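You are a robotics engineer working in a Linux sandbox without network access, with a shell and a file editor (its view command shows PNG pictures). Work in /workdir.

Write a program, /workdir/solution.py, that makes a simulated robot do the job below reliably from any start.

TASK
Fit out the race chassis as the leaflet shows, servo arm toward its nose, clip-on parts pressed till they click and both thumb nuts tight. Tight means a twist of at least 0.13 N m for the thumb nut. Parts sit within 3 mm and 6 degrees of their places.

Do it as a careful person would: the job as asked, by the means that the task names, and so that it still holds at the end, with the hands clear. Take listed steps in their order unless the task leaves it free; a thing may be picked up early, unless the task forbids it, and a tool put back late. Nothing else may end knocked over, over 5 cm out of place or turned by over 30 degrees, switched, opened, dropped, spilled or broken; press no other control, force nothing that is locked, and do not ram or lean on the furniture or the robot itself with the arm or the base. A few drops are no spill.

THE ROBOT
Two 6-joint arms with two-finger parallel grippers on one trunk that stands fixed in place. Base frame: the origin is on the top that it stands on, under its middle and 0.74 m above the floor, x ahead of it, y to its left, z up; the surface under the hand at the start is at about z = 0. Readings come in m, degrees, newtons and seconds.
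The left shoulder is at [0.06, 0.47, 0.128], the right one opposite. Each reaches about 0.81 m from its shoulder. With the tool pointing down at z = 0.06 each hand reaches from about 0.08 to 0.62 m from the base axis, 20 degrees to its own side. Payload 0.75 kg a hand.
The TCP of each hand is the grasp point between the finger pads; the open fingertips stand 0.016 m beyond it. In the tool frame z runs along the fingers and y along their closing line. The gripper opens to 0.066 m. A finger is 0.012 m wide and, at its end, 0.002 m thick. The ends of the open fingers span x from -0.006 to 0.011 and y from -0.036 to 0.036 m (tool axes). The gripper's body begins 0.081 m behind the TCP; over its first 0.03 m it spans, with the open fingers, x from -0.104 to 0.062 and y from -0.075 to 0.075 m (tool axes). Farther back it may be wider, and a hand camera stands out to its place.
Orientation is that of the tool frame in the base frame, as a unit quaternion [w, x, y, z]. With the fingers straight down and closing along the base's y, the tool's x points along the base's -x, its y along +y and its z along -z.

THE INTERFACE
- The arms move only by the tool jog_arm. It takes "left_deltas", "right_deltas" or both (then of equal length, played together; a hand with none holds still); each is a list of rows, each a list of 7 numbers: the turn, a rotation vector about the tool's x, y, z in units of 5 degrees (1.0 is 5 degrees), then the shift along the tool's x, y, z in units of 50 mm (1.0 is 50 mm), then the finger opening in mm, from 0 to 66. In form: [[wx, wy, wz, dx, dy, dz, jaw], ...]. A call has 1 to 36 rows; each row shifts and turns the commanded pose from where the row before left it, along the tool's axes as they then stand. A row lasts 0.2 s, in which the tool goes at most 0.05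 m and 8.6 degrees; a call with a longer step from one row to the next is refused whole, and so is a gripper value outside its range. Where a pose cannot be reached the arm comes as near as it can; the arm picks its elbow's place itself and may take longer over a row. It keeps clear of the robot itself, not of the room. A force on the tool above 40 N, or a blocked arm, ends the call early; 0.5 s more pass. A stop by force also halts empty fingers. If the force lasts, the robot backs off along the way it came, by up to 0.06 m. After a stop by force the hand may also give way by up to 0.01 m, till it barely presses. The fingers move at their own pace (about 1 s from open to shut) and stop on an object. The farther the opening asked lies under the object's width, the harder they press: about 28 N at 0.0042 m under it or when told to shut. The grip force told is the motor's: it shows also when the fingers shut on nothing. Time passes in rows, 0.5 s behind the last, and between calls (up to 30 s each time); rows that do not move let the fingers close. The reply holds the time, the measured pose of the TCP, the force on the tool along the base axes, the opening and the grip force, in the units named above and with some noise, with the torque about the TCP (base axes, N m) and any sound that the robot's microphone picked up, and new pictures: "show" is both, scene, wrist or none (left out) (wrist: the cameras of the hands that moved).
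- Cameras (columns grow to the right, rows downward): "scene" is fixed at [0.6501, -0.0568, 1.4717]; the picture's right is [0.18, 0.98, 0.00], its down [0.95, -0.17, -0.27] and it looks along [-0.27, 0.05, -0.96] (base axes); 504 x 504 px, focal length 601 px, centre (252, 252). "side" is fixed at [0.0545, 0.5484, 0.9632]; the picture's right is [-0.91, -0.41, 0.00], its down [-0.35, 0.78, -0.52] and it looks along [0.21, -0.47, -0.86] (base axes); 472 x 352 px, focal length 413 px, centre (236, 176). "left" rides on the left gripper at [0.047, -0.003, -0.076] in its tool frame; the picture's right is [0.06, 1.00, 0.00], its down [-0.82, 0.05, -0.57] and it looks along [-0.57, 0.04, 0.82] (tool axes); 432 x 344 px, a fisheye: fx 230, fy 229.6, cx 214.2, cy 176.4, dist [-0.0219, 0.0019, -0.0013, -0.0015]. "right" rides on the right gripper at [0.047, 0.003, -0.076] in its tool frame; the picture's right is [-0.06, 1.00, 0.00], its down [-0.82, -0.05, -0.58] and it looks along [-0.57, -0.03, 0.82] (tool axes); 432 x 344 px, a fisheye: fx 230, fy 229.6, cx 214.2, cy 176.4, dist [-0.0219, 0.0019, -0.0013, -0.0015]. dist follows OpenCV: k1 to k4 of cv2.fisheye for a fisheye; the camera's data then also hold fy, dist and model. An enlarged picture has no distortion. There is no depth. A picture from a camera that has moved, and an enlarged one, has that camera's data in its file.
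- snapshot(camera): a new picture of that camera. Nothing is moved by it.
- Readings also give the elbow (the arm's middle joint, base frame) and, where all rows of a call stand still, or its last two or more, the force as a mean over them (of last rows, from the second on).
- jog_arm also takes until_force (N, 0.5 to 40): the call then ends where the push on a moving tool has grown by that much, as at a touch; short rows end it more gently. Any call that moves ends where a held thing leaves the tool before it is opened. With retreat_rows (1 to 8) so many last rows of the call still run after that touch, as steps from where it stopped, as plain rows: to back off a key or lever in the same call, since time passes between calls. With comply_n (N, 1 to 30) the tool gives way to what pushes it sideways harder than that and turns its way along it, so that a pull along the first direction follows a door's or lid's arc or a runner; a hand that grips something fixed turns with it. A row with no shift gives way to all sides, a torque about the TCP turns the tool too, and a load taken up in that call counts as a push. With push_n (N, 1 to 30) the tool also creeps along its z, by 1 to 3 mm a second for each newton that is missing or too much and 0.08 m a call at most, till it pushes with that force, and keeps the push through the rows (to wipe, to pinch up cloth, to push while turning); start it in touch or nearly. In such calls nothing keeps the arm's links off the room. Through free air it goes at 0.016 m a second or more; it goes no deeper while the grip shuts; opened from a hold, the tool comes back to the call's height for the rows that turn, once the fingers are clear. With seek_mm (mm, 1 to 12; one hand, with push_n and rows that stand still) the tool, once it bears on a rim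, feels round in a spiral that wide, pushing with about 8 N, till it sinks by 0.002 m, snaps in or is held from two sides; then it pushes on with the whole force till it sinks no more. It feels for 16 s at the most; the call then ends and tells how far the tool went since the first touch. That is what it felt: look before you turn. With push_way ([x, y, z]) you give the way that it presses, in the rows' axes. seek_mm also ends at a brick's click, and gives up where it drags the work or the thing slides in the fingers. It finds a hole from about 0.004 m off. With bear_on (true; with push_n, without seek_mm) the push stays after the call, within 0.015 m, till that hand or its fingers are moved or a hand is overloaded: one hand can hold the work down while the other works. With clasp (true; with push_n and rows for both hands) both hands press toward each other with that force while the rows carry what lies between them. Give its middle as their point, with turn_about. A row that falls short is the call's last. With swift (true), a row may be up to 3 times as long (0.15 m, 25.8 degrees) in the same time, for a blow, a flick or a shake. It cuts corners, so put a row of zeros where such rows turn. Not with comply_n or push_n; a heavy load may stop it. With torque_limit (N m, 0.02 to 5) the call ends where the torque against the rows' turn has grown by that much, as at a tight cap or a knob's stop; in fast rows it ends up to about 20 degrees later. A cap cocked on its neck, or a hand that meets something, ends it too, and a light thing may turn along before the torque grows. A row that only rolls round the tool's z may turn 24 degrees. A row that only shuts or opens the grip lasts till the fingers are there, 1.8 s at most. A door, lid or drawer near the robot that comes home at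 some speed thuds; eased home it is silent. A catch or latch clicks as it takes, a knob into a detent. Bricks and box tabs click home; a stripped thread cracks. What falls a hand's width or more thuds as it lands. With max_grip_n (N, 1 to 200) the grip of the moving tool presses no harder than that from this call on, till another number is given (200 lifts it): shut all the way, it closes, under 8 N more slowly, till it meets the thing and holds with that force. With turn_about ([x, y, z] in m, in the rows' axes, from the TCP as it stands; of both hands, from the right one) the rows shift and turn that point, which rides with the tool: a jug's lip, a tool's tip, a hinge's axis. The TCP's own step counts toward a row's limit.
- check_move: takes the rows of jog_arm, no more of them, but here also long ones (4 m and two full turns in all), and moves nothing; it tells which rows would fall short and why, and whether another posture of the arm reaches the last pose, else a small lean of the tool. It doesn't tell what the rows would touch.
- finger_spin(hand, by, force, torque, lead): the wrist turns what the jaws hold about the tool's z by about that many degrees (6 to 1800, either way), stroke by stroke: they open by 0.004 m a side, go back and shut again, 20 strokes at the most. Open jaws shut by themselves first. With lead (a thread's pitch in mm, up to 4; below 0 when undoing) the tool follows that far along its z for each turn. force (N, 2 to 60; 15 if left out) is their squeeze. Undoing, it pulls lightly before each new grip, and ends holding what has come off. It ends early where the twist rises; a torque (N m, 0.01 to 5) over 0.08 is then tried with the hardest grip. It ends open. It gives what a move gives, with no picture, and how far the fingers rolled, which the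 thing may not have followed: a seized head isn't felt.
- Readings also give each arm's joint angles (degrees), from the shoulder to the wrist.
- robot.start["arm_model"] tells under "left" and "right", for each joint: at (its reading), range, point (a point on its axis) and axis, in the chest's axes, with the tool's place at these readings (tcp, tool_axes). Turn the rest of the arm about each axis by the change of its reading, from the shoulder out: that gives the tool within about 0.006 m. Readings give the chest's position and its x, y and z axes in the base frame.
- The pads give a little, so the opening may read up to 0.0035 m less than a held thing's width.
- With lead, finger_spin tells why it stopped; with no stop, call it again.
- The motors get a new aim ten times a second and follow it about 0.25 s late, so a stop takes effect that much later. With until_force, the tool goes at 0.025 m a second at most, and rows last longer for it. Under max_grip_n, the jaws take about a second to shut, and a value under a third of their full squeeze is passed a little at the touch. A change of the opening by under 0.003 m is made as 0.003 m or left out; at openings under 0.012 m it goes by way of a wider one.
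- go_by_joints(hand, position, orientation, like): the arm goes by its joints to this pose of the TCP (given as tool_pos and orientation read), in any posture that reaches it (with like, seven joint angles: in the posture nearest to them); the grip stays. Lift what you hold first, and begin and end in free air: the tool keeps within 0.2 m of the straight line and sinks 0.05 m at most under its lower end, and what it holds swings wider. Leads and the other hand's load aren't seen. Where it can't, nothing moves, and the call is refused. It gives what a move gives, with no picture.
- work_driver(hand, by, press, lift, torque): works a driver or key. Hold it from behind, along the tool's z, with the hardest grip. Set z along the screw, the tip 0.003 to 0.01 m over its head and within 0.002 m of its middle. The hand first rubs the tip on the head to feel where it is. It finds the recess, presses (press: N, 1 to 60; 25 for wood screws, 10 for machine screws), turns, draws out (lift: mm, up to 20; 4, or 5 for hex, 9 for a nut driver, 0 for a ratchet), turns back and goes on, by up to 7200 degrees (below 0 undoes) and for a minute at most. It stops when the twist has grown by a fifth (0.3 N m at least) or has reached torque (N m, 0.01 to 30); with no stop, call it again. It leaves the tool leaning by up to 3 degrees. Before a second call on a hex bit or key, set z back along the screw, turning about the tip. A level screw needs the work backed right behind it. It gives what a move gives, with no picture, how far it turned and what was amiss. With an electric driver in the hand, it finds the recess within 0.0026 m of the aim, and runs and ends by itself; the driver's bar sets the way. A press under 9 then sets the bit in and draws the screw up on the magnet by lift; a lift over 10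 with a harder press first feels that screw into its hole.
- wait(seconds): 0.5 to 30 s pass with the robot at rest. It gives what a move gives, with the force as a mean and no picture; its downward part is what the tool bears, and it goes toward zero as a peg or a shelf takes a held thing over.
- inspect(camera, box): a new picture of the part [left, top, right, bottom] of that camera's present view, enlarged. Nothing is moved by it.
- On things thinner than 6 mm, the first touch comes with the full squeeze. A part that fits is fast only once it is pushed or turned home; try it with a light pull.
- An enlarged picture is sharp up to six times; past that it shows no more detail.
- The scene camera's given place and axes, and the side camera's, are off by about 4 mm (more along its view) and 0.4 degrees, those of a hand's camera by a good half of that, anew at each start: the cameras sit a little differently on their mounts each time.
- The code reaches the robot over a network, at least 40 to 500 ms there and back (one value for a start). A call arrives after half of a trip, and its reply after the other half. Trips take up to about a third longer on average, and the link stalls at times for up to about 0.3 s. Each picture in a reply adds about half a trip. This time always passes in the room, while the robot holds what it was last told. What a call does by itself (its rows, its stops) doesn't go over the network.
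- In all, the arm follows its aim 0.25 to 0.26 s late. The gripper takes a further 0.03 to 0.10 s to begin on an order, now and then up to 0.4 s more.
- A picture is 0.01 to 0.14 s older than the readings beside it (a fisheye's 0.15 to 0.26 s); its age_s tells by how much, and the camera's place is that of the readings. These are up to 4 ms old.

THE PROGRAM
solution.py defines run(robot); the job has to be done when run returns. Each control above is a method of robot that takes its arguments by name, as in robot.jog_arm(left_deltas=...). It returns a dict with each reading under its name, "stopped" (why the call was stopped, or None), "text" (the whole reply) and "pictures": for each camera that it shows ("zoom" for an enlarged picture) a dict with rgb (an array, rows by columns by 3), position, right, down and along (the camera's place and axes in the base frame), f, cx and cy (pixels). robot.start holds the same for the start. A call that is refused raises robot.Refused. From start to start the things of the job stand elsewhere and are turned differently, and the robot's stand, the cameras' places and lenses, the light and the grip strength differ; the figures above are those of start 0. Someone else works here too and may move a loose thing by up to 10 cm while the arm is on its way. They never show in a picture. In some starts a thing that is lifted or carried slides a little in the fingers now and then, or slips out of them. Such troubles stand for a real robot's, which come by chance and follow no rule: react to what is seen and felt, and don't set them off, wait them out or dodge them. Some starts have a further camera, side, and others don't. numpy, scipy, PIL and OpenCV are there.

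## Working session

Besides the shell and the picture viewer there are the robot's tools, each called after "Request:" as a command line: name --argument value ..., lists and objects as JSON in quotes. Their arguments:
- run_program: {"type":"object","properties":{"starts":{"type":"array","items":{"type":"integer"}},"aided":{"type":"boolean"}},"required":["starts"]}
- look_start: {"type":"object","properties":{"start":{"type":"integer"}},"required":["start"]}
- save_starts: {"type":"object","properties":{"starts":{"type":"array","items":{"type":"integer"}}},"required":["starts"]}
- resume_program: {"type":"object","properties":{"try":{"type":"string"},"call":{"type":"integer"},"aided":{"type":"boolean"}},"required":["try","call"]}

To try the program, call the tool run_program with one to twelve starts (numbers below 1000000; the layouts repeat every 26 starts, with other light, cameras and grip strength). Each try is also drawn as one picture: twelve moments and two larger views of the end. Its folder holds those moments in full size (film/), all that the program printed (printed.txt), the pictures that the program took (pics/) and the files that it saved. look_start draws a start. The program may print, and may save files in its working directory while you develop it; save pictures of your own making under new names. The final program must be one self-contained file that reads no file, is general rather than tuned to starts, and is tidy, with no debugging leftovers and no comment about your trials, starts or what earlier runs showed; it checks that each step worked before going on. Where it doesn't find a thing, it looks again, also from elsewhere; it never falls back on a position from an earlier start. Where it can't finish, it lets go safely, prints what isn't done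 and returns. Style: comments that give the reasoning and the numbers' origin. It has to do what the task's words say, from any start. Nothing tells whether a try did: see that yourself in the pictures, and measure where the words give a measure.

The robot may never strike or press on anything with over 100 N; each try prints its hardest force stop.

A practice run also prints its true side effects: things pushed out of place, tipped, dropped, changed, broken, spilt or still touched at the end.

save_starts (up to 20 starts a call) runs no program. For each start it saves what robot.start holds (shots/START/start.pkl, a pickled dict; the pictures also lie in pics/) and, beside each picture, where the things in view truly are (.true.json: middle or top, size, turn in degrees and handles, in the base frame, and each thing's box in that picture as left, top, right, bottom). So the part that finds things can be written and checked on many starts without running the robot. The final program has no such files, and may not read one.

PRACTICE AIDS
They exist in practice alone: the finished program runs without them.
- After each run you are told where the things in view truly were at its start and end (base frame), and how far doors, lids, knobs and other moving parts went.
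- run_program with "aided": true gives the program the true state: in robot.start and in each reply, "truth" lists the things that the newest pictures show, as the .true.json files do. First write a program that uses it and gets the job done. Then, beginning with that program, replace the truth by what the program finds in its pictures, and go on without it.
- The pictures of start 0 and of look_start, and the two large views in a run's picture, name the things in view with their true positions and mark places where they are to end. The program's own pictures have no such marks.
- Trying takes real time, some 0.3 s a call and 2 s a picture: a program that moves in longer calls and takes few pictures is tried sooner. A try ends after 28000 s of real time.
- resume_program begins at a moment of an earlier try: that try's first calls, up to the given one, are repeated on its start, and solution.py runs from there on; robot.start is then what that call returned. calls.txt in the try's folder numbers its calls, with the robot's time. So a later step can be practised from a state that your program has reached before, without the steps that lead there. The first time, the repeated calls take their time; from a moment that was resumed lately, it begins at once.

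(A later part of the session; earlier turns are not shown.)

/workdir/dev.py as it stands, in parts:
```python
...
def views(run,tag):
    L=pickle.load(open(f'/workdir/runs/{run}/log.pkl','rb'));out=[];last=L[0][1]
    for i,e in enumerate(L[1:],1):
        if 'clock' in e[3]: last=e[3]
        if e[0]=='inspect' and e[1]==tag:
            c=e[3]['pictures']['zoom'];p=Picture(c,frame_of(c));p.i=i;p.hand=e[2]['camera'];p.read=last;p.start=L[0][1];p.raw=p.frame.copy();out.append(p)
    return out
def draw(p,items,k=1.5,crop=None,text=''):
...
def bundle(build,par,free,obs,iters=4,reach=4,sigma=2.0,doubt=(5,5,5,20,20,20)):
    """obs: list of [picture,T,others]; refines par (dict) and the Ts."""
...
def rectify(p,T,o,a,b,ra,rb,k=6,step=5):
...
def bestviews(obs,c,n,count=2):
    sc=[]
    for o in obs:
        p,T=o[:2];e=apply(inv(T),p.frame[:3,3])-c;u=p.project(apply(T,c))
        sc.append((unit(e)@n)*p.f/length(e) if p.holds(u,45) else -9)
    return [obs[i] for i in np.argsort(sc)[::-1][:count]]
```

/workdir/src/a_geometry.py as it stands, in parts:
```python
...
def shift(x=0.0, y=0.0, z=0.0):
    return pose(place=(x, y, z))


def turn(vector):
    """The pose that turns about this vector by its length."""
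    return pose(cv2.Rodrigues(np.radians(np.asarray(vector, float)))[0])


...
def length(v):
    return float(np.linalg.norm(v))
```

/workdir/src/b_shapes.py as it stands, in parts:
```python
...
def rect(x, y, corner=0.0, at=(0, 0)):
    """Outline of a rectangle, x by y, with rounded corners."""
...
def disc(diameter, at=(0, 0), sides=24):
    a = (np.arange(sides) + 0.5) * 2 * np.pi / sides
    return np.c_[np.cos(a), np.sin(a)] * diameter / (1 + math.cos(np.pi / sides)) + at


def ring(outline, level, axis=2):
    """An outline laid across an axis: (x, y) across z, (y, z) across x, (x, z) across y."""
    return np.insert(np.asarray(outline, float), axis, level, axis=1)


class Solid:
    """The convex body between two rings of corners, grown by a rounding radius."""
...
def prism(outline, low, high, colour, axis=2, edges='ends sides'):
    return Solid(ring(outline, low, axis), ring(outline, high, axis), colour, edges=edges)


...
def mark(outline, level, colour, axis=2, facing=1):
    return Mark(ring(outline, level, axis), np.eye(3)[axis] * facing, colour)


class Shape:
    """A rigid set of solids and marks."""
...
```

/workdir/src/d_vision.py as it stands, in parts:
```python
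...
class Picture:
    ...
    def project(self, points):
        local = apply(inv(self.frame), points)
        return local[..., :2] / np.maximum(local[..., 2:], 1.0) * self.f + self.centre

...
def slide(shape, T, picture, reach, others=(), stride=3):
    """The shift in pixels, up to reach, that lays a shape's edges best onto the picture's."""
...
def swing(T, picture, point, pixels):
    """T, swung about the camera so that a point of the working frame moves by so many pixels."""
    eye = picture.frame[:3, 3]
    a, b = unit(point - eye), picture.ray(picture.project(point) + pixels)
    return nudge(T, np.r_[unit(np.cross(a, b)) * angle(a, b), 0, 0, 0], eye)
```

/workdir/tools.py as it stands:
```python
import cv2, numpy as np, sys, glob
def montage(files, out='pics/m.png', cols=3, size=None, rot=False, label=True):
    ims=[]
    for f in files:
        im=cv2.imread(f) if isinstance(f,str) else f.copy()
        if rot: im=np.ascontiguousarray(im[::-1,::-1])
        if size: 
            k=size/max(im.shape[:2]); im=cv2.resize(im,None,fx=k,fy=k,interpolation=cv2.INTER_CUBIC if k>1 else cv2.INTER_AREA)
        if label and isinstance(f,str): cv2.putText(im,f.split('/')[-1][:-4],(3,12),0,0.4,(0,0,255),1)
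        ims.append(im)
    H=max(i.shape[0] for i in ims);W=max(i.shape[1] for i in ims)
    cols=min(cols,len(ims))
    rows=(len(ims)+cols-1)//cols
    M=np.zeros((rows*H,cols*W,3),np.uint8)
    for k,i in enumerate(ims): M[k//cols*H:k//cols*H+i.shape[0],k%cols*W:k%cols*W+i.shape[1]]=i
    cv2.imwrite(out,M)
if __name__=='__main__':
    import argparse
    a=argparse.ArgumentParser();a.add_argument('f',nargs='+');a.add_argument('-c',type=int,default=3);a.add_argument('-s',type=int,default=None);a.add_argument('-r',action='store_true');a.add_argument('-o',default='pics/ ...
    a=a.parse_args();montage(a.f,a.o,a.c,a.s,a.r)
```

View /workdir/pics/m.png

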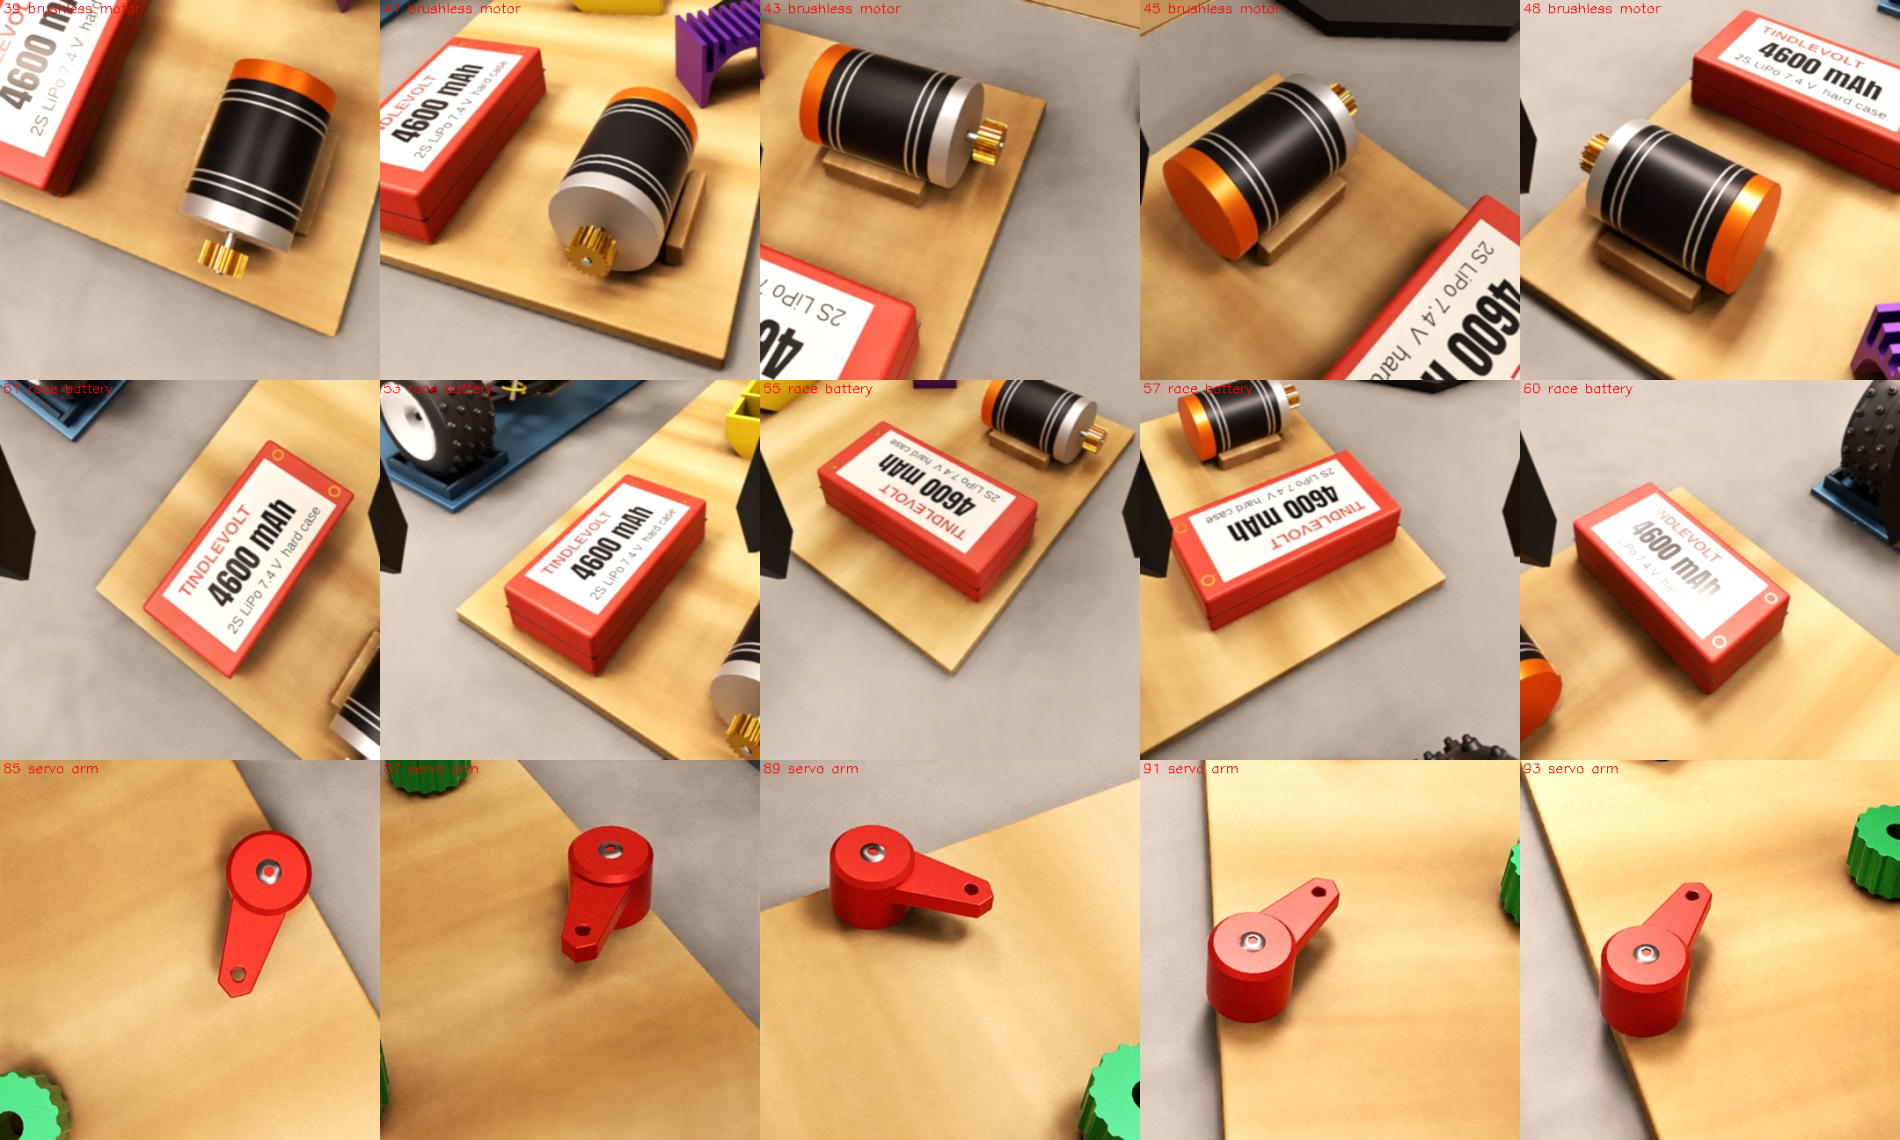

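View /workdir/pics/m2.png

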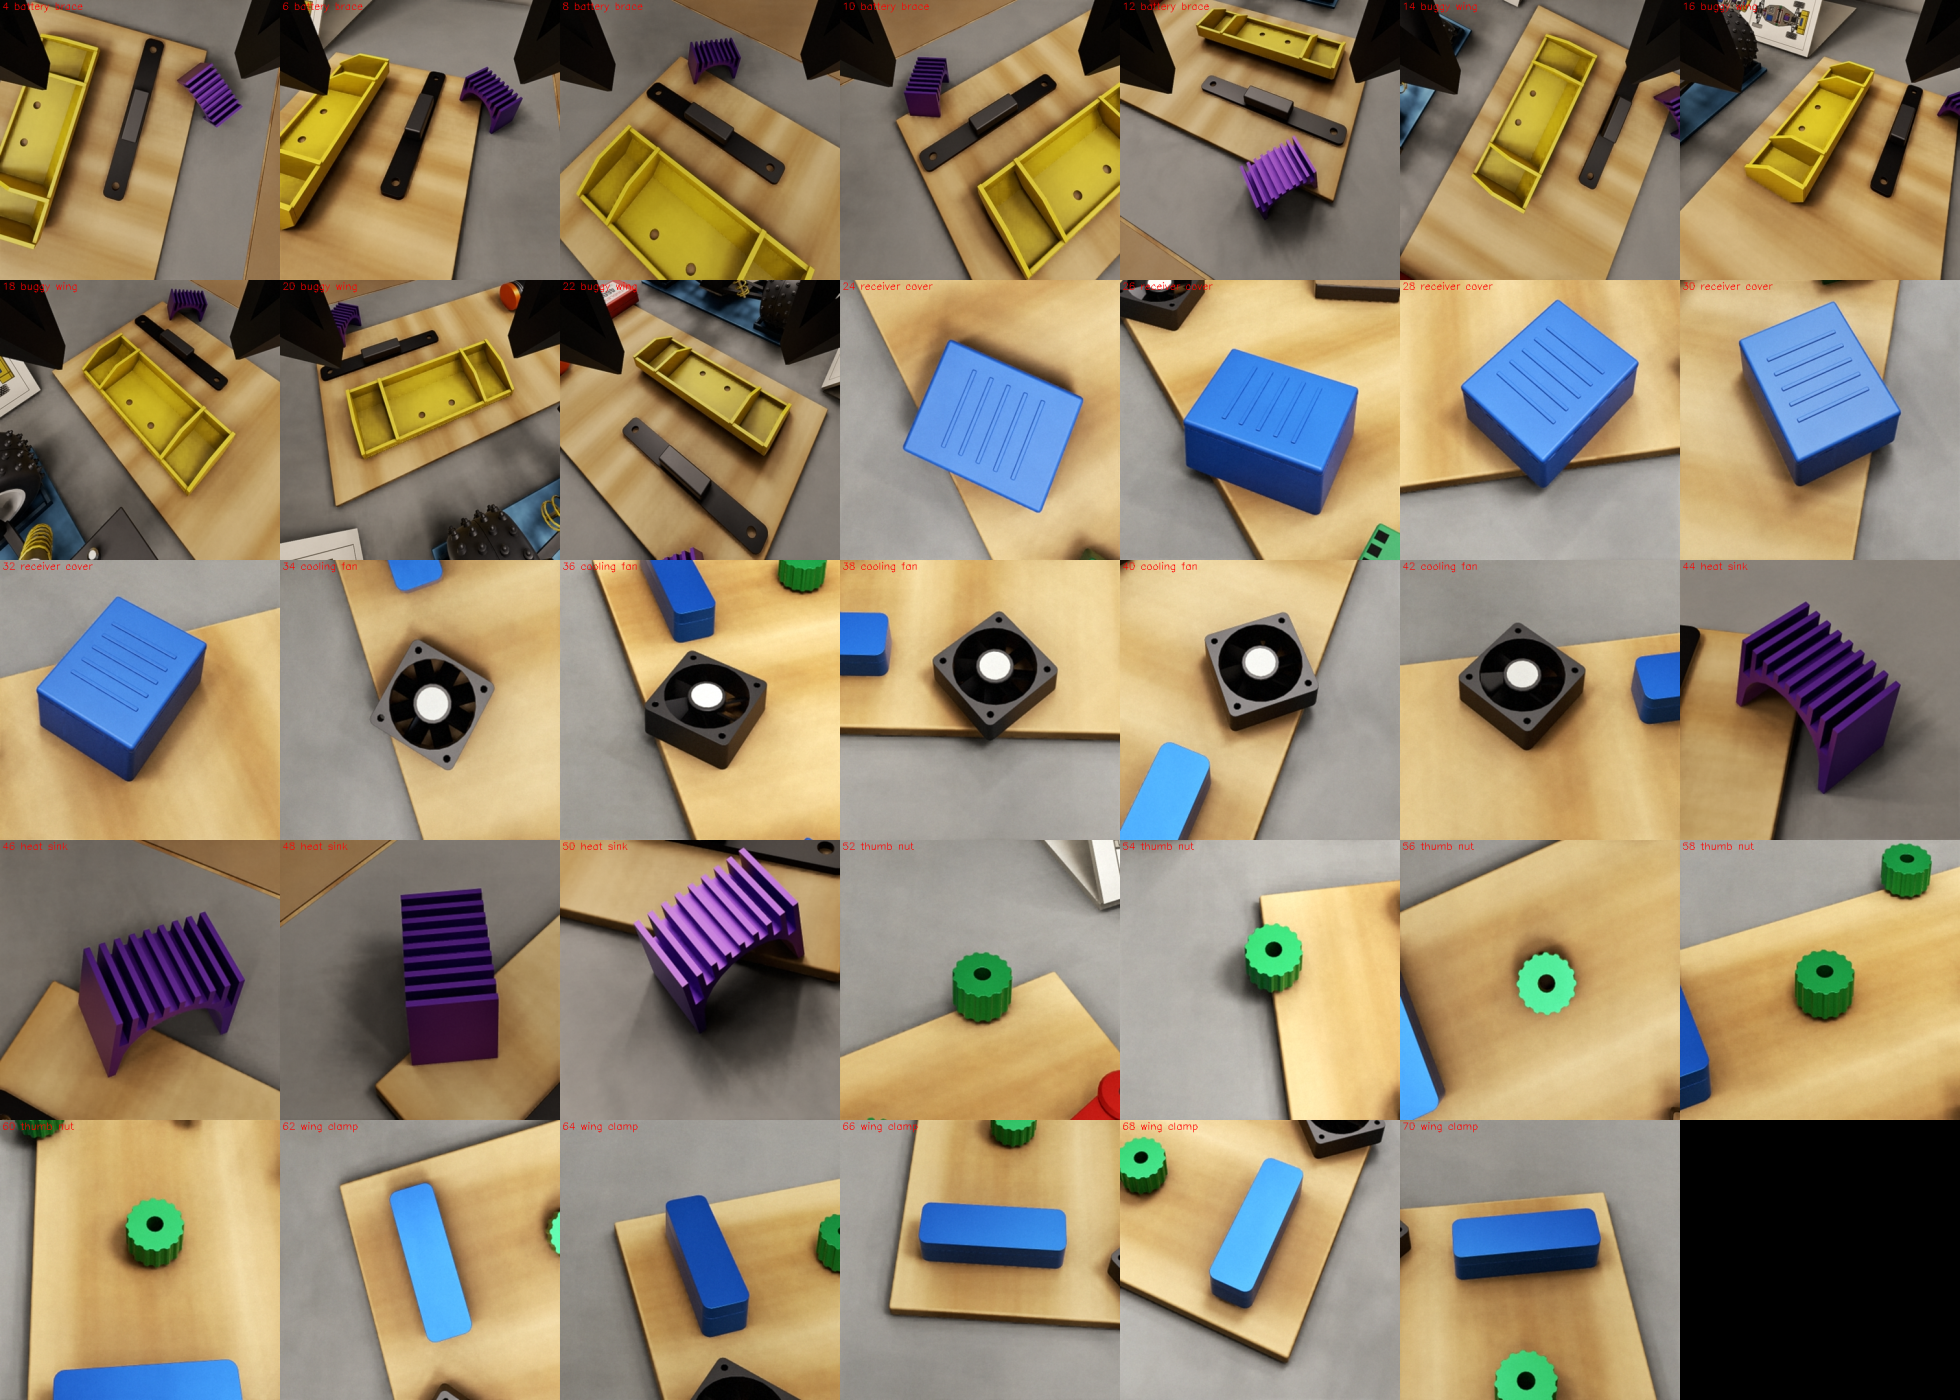

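```bash
cd /workdir && cat > fit_parts.py <<'E'
from dev import *
def cyl(d,lo,hi,col,at=(0,0),axis=2,edges='ends sides',sides=24): return prism(disc(d,at,sides),lo,hi,col,axis,edges)
def cone(d0,d1,lo,hi,col,at=(0,0),axis=2,edges='sides high',sides=24): return Solid(ring(disc(d0,at,sides),lo,axis),ring(disc(d1,at,sides),hi,axis),col,edges=edges)
M={}
def model(name,run,tag,free,**par):
    def deco(f): M[name]=dict(build=lambda P:Shape(f(type('P',(),P))),par=par,run=run,tag=tag,free=free.split())
    return deco
@model('servo','008_start0','steering servo','y h r b0 b1 ex ey e0 e1 u bd bh sd sh sd2 l0 l1 ly',x=40,y=20,h=37,r=1,b0=11,b1=24,ex=54,ey=18,e0=27,e1=29.5,u=10,bd=14,bh=39,sd=6,sh=43,sd2=4.6,l0=-18,l1=0,ly=17,top=44)
def _(P): return [box(P.x,P.y,0,P.h,'dark',rounding=P.r),box(P.x+.2,P.y+.2,P.b0,P.b1,'any',edges='ends'),box(P.ex,P.ey,P.e0,P.e1,'dark',rounding=.5),
    cyl(P.bd,P.h,P.bh,'any',(P.u,0)),cyl(P.sd,P.bh,P.sh,'brass',(P.u,0),edges='sides low',sides=16),cone(P.sd,P.sd2,P.sh,P.top,'brass',(P.u,0),sides=16),mark(rect(P.l1-P.l0,P.ly,at=((P.l0+P.l1)/2,0)),P.h,'any')]
@model('receiver','008_start0','radio receiver','x h r sv sp sx sy',x=24,y=34,h=16,r=1.2,sv=-13.5,sp=5,sx=3.4,sy=3.4)
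def _(P): return [box(P.x,P.y,0,P.h,'green',rounding=P.r)]+[mark(rect(P.sx,P.sy,at=(P.sp*k,P.sv)),P.h,'any') for k in(-1.5,-.5,.5,1.5)]
@model('esc','008_start0','speed controller','x h0 h1 r h2 fx fy sp sx sy',x=37,y=40,h0=7,h1=19,r=1,h2=22,fx=37,fy=37,sp=3,sx=27,sy=1.2,t=3)
def _(P):
    out=[box(P.x,P.y,0,P.h0,'dark',rounding=P.r),box(P.x,P.y,P.h0,P.h1,'metal',rounding=P.r)]
    for s in(1,-1):
        out+=[box(P.t,P.fy,P.h1,P.h2,'metal',(s*(P.fx-P.t)/2,0)),box(P.fx-2*P.t,P.t,P.h1,P.h2,'metal',(0,s*(P.fy-P.t)/2))]
    return out+[mark(rect(P.sx,P.sy,at=(0,P.sp*k)),P.h1,'dark') for k in range(-4,5)]
@model('motor','008_start0','brushless motor','a0 a1 a2 a3 r1 r2 r3 r4 rw pd p0 p1',d=36,a0=-26,a1=-19,a2=19,a3=26,r1=-15,r2=-12,r3=12,r4=15,rw=.8,pd=14,p0=-38,p1=-31)
def _(P):
    c=lambda d,a,b,col,e='ends sides',n=32:cyl(d,a,b,col,(0,18),0,e,n)
    return [c(P.d,P.a0,P.a1,'metal'),c(P.d,P.a1,P.a2,'dark','sides'),c(P.d,P.a2,P.a3,'orange')]+[c(P.d+.1,r-P.rw/2,r+P.rw/2,'any','ends') for r in(P.r1,P.r2,P.r3,P.r4)]+[c(P.pd,P.p0,P.p1,'brass',n=16)]
@model('battery','008_start0','race battery','y h r l0 l1 ly ru rv rd',x=96,y=47,h=25,r=2,l0=-42,l1=36,ly=38,ru=42,rv=15,rd=5)
def _(P): return [box(P.x,P.y,0,P.h,'red',rounding=P.r),mark(rect(P.l1-P.l0,P.ly,at=((P.l0+P.l1)/2,0)),P.h,'white')]+[mark(disc(P.rd,(P.ru,s*P.rv),12),P.h,'any') for s in(1,-1)]
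@model('horn','008_start0','servo arm','h0 h1 d2 z0 z1 w0 w1 y1 w2 y2 hv hd sd',d=16,h0=11,h1=12,d2=14,z0=7.5,z1=10.5,w0=6,w1=3.3,y1=21,w2=1.7,y2=24,hv=19,hd=2.8,sd=4.5)
def _(P): return [cyl(P.d,0,P.h0,'red',edges='sides low'),cone(P.d,P.d2,P.h0,P.h1,'red',edges='ends sides'),prism([(P.w0,0),(P.w1,P.y1),(P.w2,P.y2),(-P.w2,P.y2),(-P.w1,P.y1),(-P.w0,0)],P.z0,P.z1,'red'),mark(disc(P.hd,(0,P.hv),8),P.z1,'any'),mark(disc(P.sd,sides=12),P.h1+.3,'any')]
@model('cover','009_start4','receiver cover','x h r sp sx sy',x=38,y=48,h=20.5,r=1.5,sp=6,sx=26,sy=1.4)
def _(P): return [box(P.x,P.y,0,P.h,'blue',rounding=P.r)]+[mark(rect(P.sx,P.sy,at=(0,P.sp*k)),P.h,'any') for k in range(-2,3)]
@model('fan','009_start4','cooling fan','h c od hd hz u sd',x=30,h=10,c=2.5,od=28,hd=10.5,hz=10.5,u=12,sd=2.6)
def _(P): return [prism(rect(P.x,P.x,P.c),0,P.h,'dark'),mark(disc(P.od),P.h,'any'),mark(disc(P.hd),P.hz,'white')]+[mark(disc(P.sd,(a*P.u,b*P.u),8),P.h,'any') for a in(1,-1) for b in(1,-1)]
@model('sink','009_start4','heat sink','x h t p ft lt az ar',x=28,y=44,h=32,t=2,p=5.2,ft=2,lt=3,az=0,ar=18.3)
def _(P):
    out=[]
    for k in range(-4,5):
        v=k*(P.y-P.ft)/8
        lo=0 if abs(k)==4 else P.az+np.sqrt(P.ar**2-min(v*v,P.ar**2-1))
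        out.append(box(P.x,P.ft,lo,P.h,'purple' if abs(k)==4 else 'any',(0,v),edges='ends sides' if abs(k)==4 else 'high'))
    a=np.radians(np.linspace(0,180,13))
    for a0,a1 in zip(a,a[1:]):
        out.append(prism([(r*np.cos(b),P.az+r*np.sin(b)) for r,b in((P.ar,a0),(P.ar,a1),(P.ar+P.lt,a1),(P.ar+P.lt,a0))],-P.x/2,P.x/2,'purple',0,'ends outline'))
    return out
@model('nut','009_start4','thumb nut','h hd',d=18.6,h=13,hd=5.6)
def _(P): return [cyl(P.d,0,P.h,'green'),mark(disc(P.hd,sides=16),P.h,'dark')]
@model('clamp','009_start4','wing clamp','y h c',x=52,y=16,h=14,c=4)
def _(P): return [prism(rect(P.x,P.y,P.c),0,P.h,'blue')]
@model('brace','009_start4','battery brace','y t c hx hy h u hd',x=140,y=18,t=3,c=5,hx=40,hy=12,h=15,u=60,hd=6)
def _(P): return [prism(rect(P.x,P.y,P.c),0,P.t,'dark'),box(P.hx,P.hy,P.t,P.h,'dark',rounding=1)]+[mark(disc(P.hd,(s*P.u,0),12),P.t,'any') for s in(1,-1)]
def truth(run,tag):
    L=pickle.load(open(f'/workdir/runs/{run}/log.pkl','rb'));return [t for t in L[0][1]['truth'] if t['name']==tag]
def init(name,yaws=(0,90,180,270),tilts=((0,0),),V=None):
    m=M[name];S=m['build'](m['par']);V=V or views(m['run'],m['tag']);tr=truth(m['run'],m['tag']);obs=[]
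    for p in V:
        t=min(tr,key=lambda t:length(p.project(np.array(t['centre'])*1e3)-216));c=np.array(t['centre'])*1e3;best=None
        for yaw in yaws:
          for tl in tilts:
            T=shift(*c)@turn(np.r_[tl,0])@turn(Z*(t['yaw']+yaw))@shift(*-S.middle)
            d,s=slide(S,T,p,130);T=swing(T,p,c,d)
            f=fit(S,T,[p],14,(6,6,6,15,15,15))
            if best is None or f.support>best.support: best=f;by=yaw,tl
        print(name,p.i,by,round(best.support,2),end='; ')
        obs.append([p,best.T])
    print();return obs
if __name__=='__main__':
    R={}
    ims=[]
    for n,m in M.items():
        tl=((0,0),) if n not in('esc','sink') else ((0,0),(12,0),(-12,0),(0,12),(0,-12))
        obs=init(n,tilts=tl);P=bundle(m['build'],m['par'],m['free'],obs,5,6);P=bundle(m['build'],P,m['free'],obs,4,3);R[n]=(P,[o[1] for o in obs])
        S=m['build'](P);ims+=[draw(p,[(S,T)],2,15) for p,T in obs[1:4]]
    pickle.dump(R,open('parts0.pkl','wb'));montage(ims,cols=6,size=320)
E
export OMP_NUM_THREADS=1 OPENBLAS_NUM_THREADS=1; time python fit_parts.py
```

```text
servo 5 (90, (0, 0)) 0.88; servo 7 (90, (0, 0)) 0.69; servo 9 (90, (0, 0)) 0.73; servo 11 (90, (0, 0)) 0.76; servo 14 (90, (0, 0)) 0.69; 
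support 0.82 min 0.74 rms 0.53 y=20.04 h=36.43 r=1.11 b0=10.23 b1=25.51 ex=54.23 ey=18.09 e0=26.47 e1=28.81 u=10.02 bd=14.72 bh=39.18 sd=5.88 sh=42.69(~0.4) sd2=4.45 l0=-18.21 l1=-0.01 ly=17.26
support 0.83 min 0.79 rms 0.41 y=20.00 h=36.51 r=1.34 b0=10.26 b1=25.43 ex=54.15 ey=17.97 e0=26.50 e1=28.85 u=10.03 bd=14.94 bh=39.25 sd=5.83 sh=42.83(~0.4) sd2=4.48 l0=-18.20 l1=-0.05 ly=17.15
receiver 17 (90, (0, 0)) 0.85; receiver 19 (90, (0, 0)) 0.88; receiver 21 (90, (0, 0)) 0.76; receiver 23 (90, (0, 0)) 0.82; receiver 26 (90, (0, 0)) 0.89; 
support 0.88 min 0.84 rms 0.40 x=23.06(~0.3) h=15.76(~0.5) r=1.42(~0.6) sv=-12.87(~0.5) sp=4.84 sx=3.15 sy=3.23
support 0.82 min 0.77 rms 0.29 x=22.89 h=15.39(~0.3) r=1.12 sv=-12.87 sp=4.82 sx=3.14 sy=3.26
esc 29 (90, (0, 12)) 0.76; esc 31 (90, (0, 12)) 0.71; esc 33 (90, (-12, 0)) 0.7; esc 36 (90, (0, 12)) 0.7; 
support 0.76 min 0.74 rms 0.43 x=36.81 h0=7.73 h1=18.61 r=0.06 h2=21.50 fx=36.91 fy=37.18 sp=3.02 sx=28.28 sy=1.27
support 0.77 min 0.75 rms 0.34 x=36.89 h0=7.73 h1=18.59 r=0.13 h2=21.35 fx=36.91 fy=37.05 sp=3.02 sx=28.21 sy=1.26
motor 39 (90, (0, 0)) 0.7; motor 41 (270, (0, 0)) 0.79; motor 43 (90, (0, 0)) 0.72; motor 45 (90, (0, 0)) 0.72; motor 48 (90, (0, 0)) 0.76; 
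support 0.80 min 0.78 rms 0.50 a0=-25.95(~0.6) a1=-19.82(~0.6) a2=19.65(~0.6) a3=26.55(~0.6) r1=-15.33(~0.6) r2=-12.23(~0.6) r3=12.07(~0.6) r4=15.13(~0.6) rw=1.29 pd=13.91 p0=-38.21(~0.6) p1=-30.85(~0.6)
support 0.80 min 0.78 rms 0.47 a0=-25.88(~0.6) a1=-19.78(~0.6) a2=19.57(~0.6) a3=26.45(~0.6) r1=-15.29(~0.6) r2=-12.23(~0.6) r3=12.02(~0.6) r4=15.05(~0.6) rw=1.07 pd=13.55 p0=-38.13(~0.6) p1=-30.78(~0.6)
battery 51 (270, (0, 0)) 0.76; battery 53 (90, (0, 0)) 0.72; battery 55 (90, (0, 0)) 0.75; battery 57 (270, (0, 0)) 0.78; battery 60 (270, (0, 0)) 0.7; 
support 0.72 min 0.67 rms 0.47 y=45.90(~0.5) h=23.26(~0.4) r=3.09(~1.2) l0=-40.77 l1=38.77(~0.6) ly=40.69(~0.4) ru=43.28(~0.6) rv=15.67 rd=9.38
support 0.59 min 0.50 rms 0.61 y=43.69 h=24.47 r=1.40 l0=-40.11 l1=38.49 ly=40.85 ru=42.94 rv=15.51 rd=9.48
horn 85 (90, (0, 0)) 0.81; horn 87 (90, (0, 0)) 0.64; horn 89 (90, (0, 0)) 0.68; horn 91 (90, (0, 0)) 0.77; horn 93 (90, (0, 0)) 0.76; 
support 0.83 min 0.78 rms 0.48 h0=12.09 h1=12.98 d2=14.00 z0=7.16 z1=10.95 w0=5.92 w1=3.11 y1=22.08 w2=0.15 y2=23.89 hv=19.51 hd=2.69 sd=4.81
support 0.83 min 0.78 rms 0.43 h0=12.02 h1=12.91 d2=14.01 z0=7.07 z1=10.92 w0=5.88 w1=3.10 y1=22.01 w2=0.17 y2=23.82 hv=19.48 hd=2.73 sd=4.80
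cover 24 (90, (0, 0)) 0.87; cover 26 (90, (0, 0)) 0.68; cover 28 (90, (0, 0)) 0.69; cover 30 (90, (0, 0)) 0.77; cover 32 (90, (0, 0)) 0.74; 
support 0.79 min 0.74 rms 0.51 x=38.34 h=22.17 r=0.05 sp=6.18 sx=27.18 sy=0.82
support 0.80 min 0.76 rms 0.45 x=38.06 h=21.71 r=-0.57 sp=6.16 sx=26.96 sy=0.61
fan 34 (270, (0, 0)) 0.73; fan 36 (90, (0, 0)) 0.74; fan 38 (0, (0, 0)) 0.81; fan 40 (90, (0, 0)) 0.79; fan 42 (0, (0, 0)) 0.8; 
support 0.88 min 0.85 rms 0.23 h=10.94 c=2.04 od=27.45 hd=10.08 hz=10.79 u=11.99 sd=2.16
support 0.88 min 0.85 rms 0.21 h=10.92 c=2.02 od=27.46 hd=10.01 hz=10.71 u=11.99 sd=2.22
sink 44 (90, (12, 0)) 0.73; sink 46 (90, (12, 0)) 0.73; sink 48 (90, (12, 0)) 0.88; sink 50 (90, (12, 0)) 0.39; 
support 0.69 min 0.38 rms 0.30 x=27.93 h=32.00 t=2.00(~2.0) p=5.20(~2.0) ft=2.11 lt=2.89 az=0.05 ar=19.40
support 0.69 min 0.38 rms 0.28 x=27.93 h=32.09(~0.3) t=2.00(~2.0) p=5.20(~2.0) ft=2.10 lt=2.94 az=0.13(~0.3) ar=19.41
nut 52 (270, (0, 0)) 0.64; nut 54 (270, (0, 0)) 0.6; nut 56 (0, (0, 0)) 0.55; nut 58 (270, (0, 0)) 0.65; nut 60 (270, (0, 0)) 0.6; 
support 0.63 min 0.55 rms 0.56 h=11.85 hd=5.38
support 0.61 min 0.47 rms 0.58 h=11.94 hd=5.43
clamp 62 (270, (0, 0)) 0.86; clamp 64 (270, (0, 0)) 0.85; clamp 66 (90, (0, 0)) 0.88; clamp 68 (270, (0, 0)) 0.86; clamp 70 (270, (0, 0)) 0.87; 
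support 0.89 min 0.87 rms 0.21 y=15.99 h=14.09 c=3.10
support 0.89 min 0.87 rms 0.20 y=15.97 h=14.05 c=3.03
brace 4 (90, (0, 0)) 0.84; brace 6 (270, (0, 0)) 0.72; brace 8 (270, (0, 0)) 0.75; brace 10 (270, (0, 0)) 0.74; brace 12 (270, (0, 0)) 0.69; 
support 0.80 min 0.78 rms 0.58 y=19.12 t=0.03 c=5.38 hx=44.00(~0.4) hy=18.19 h=20.91(~0.4) u=59.17 hd=4.33
support 0.81 min 0.77 rms 0.47 y=18.79 t=-0.67 c=5.25 hx=44.69(~0.3) hy=17.97 h=20.67(~0.4) u=59.17(~2.0) hd=4.33(~2.0)
real	1m32.185s
user	1m26.908s
sys	0m9.634s
```

View /workdir/pics/m.png

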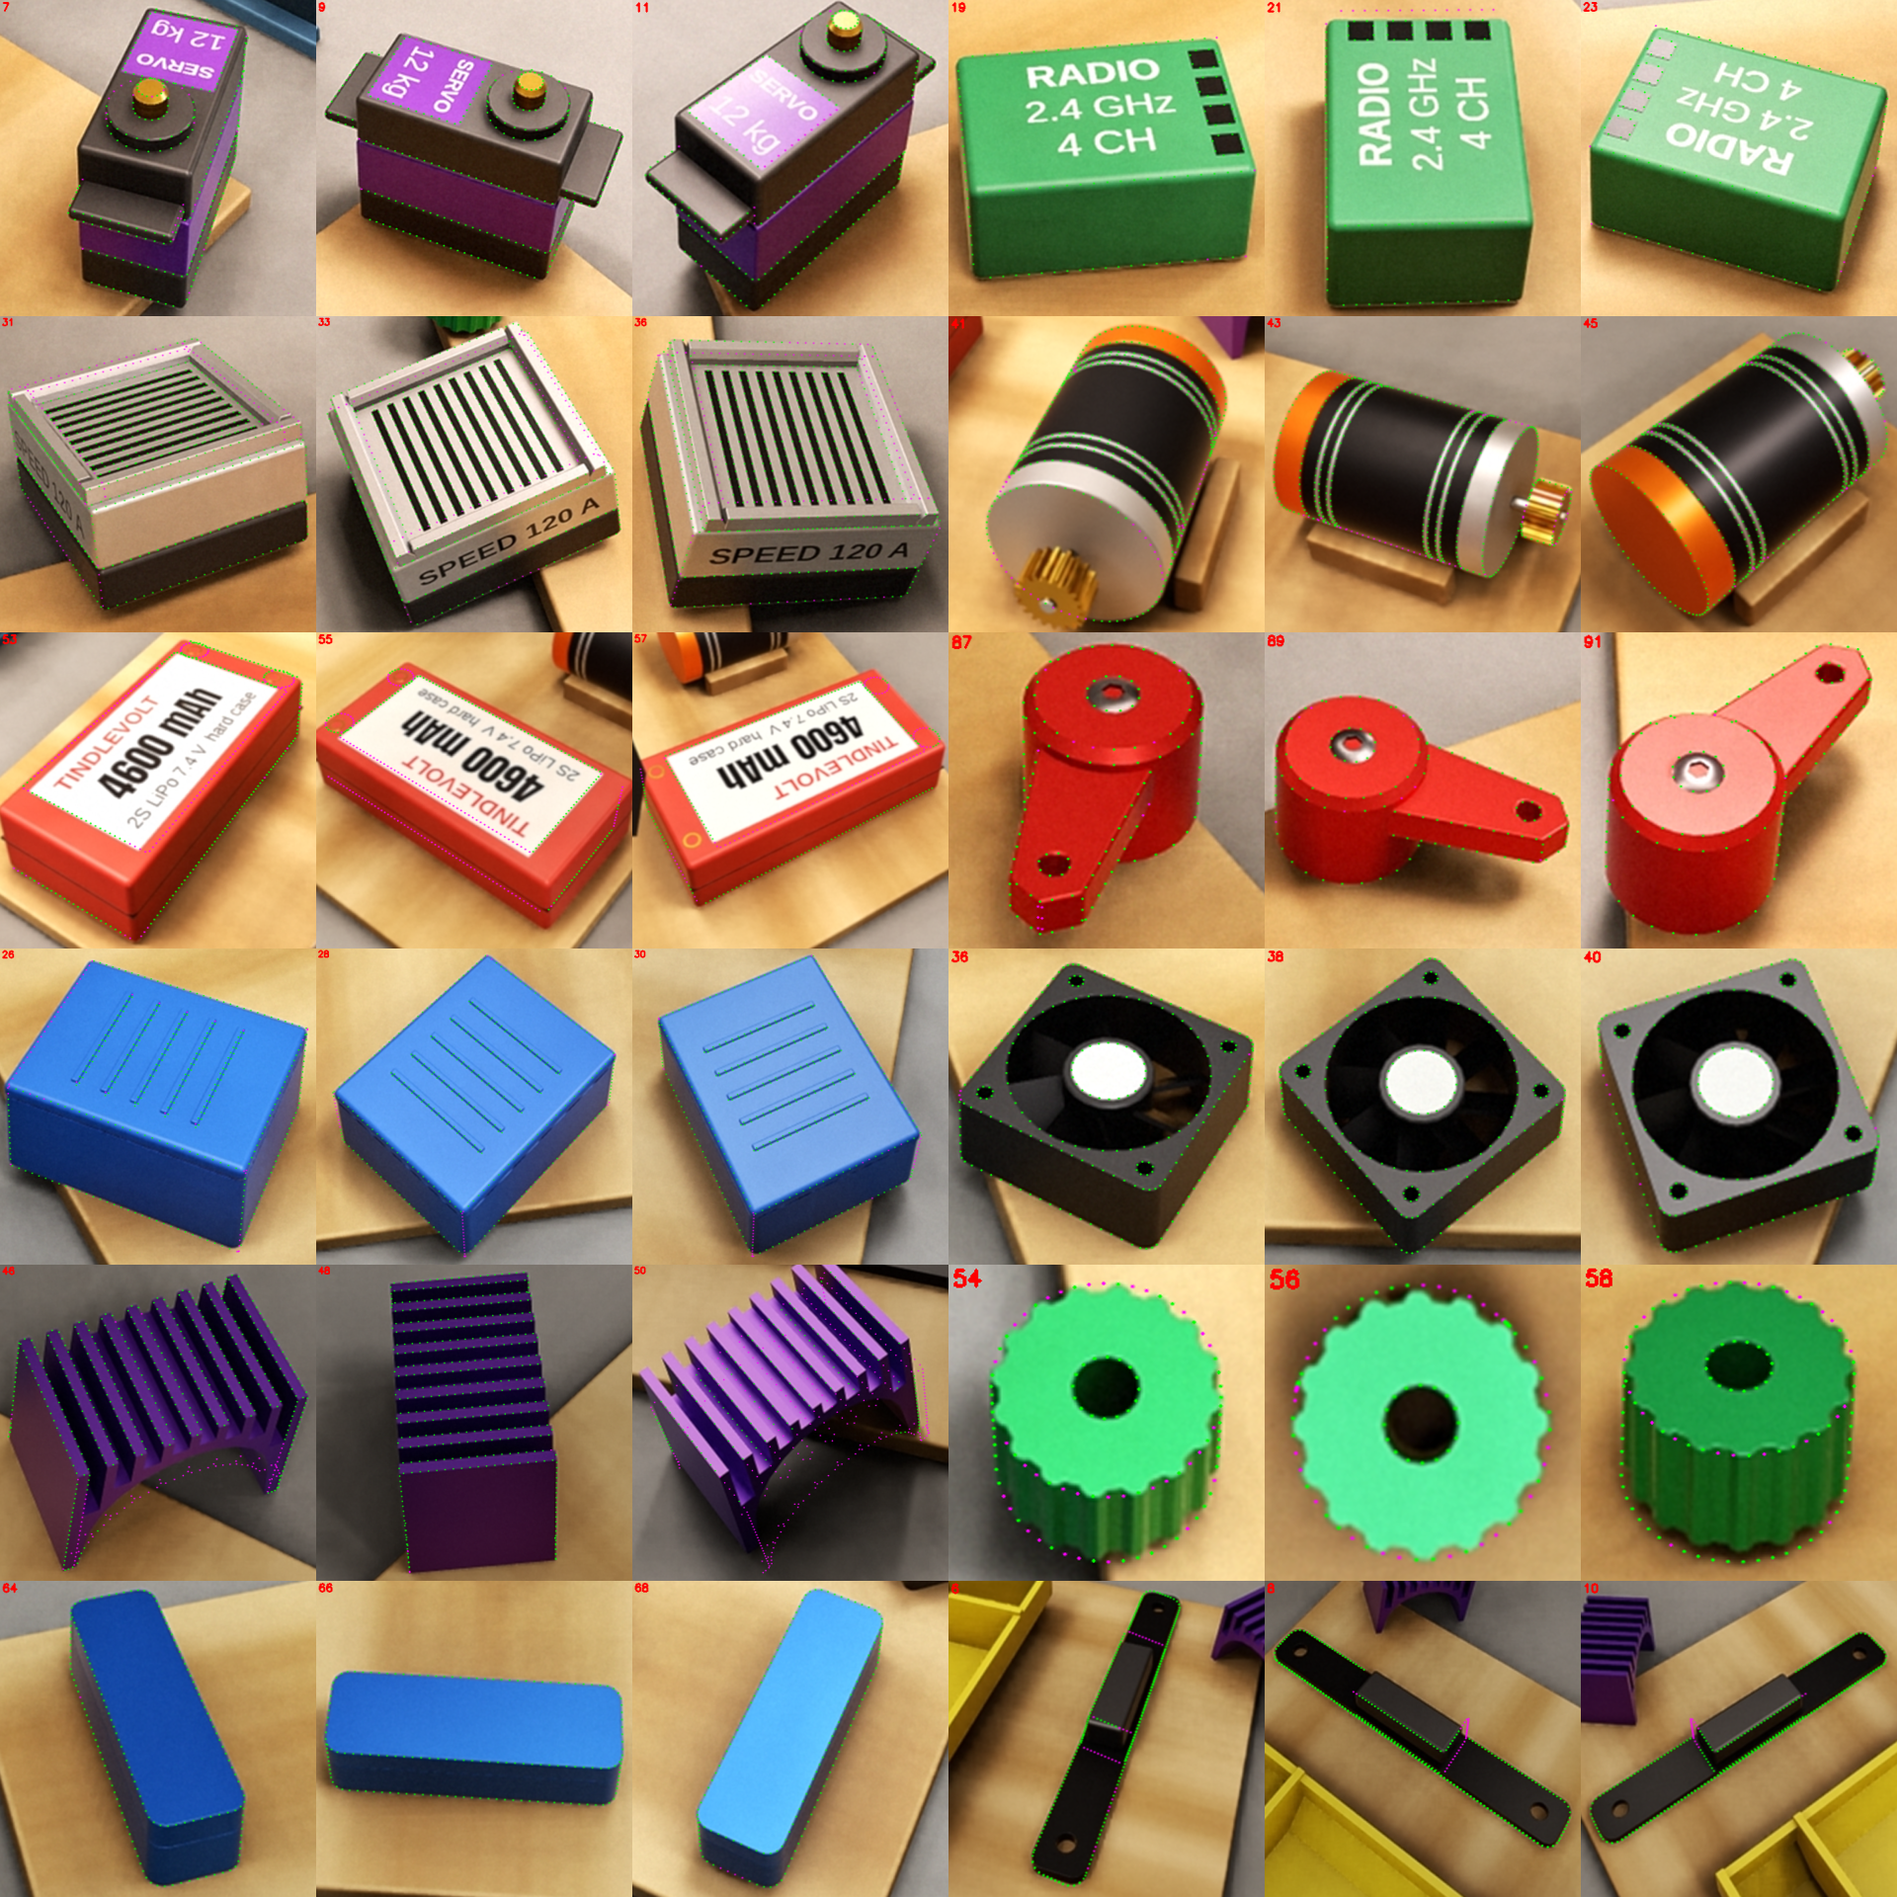

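```bash
cd /workdir && cat > t4.py <<'E'
from fit_parts import *
R=pickle.load(open('parts0.pkl','rb'));ims=[]
def plain(name,par,S,yaws=(90,),tilts=((0,0),)):
    m=M[name];old=m['build'];m['build']=lambda P:S;obs=init(name,yaws,tilts);m['build']=old;return obs
for name,S,h,ra,rb,k in [('receiver',Shape([box(24,34,0,16,'green',rounding=1.2,edges='ends sides outline')]),16,(-15,15),(-20,20),12),
   ('battery',Shape([box(96,47,0,25,'red',rounding=2,edges='ends sides outline')]),25,(-52,52),(-27,27),6),
   ('cover',Shape([box(38,48,0,20.6,'blue',rounding=1,edges='ends sides outline')]),20.6,(-22,22),(-27,27),10),
   ('brace',Shape([prism(rect(140,18,5),0,3,'dark',edges='ends sides outline'),box(40,12,3,15,'dark',rounding=1)]),3,(-73,73),(-25,25),4.3)]:
    obs=plain(name,None,S)
    for p,T in bestviews(obs,np.array([0,0,h]),Z,2): ims.append(rectify(p,T,(0,0,h),X,Y,ra,rb,k))
    ims.append(cv2.resize(draw(obs[2][0],[(S,obs[2][1])],2,15),(500,500)))
montage(ims,cols=3)
E
python t4.py
```

```text
receiver 17 (90, (0, 0)) 0.89; receiver 19 (90, (0, 0)) 0.87; receiver 21 (90, (0, 0)) 0.84; receiver 23 (90, (0, 0)) 0.64; receiver 26 (90, (0, 0)) 0.89; 
battery 51 (90, (0, 0)) 0.76; battery 53 (90, (0, 0)) 0.8; battery 55 (90, (0, 0)) 0.85; battery 57 (90, (0, 0)) 0.79; battery 60 (90, (0, 0)) 0.77; 
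cover 24 (90, (0, 0)) 0.9; cover 26 (90, (0, 0)) 0.87; cover 28 (90, (0, 0)) 0.89; cover 30 (90, (0, 0)) 0.76; cover 32 (90, (0, 0)) 0.89; 
brace 4 (90, (0, 0)) 0.46; brace 6 (90, (0, 0)) 0.76; brace 8 (90, (0, 0)) 0.77; brace 10 (90, (0, 0)) 0.76; brace 12 (90, (0, 0)) 0.48; 
```

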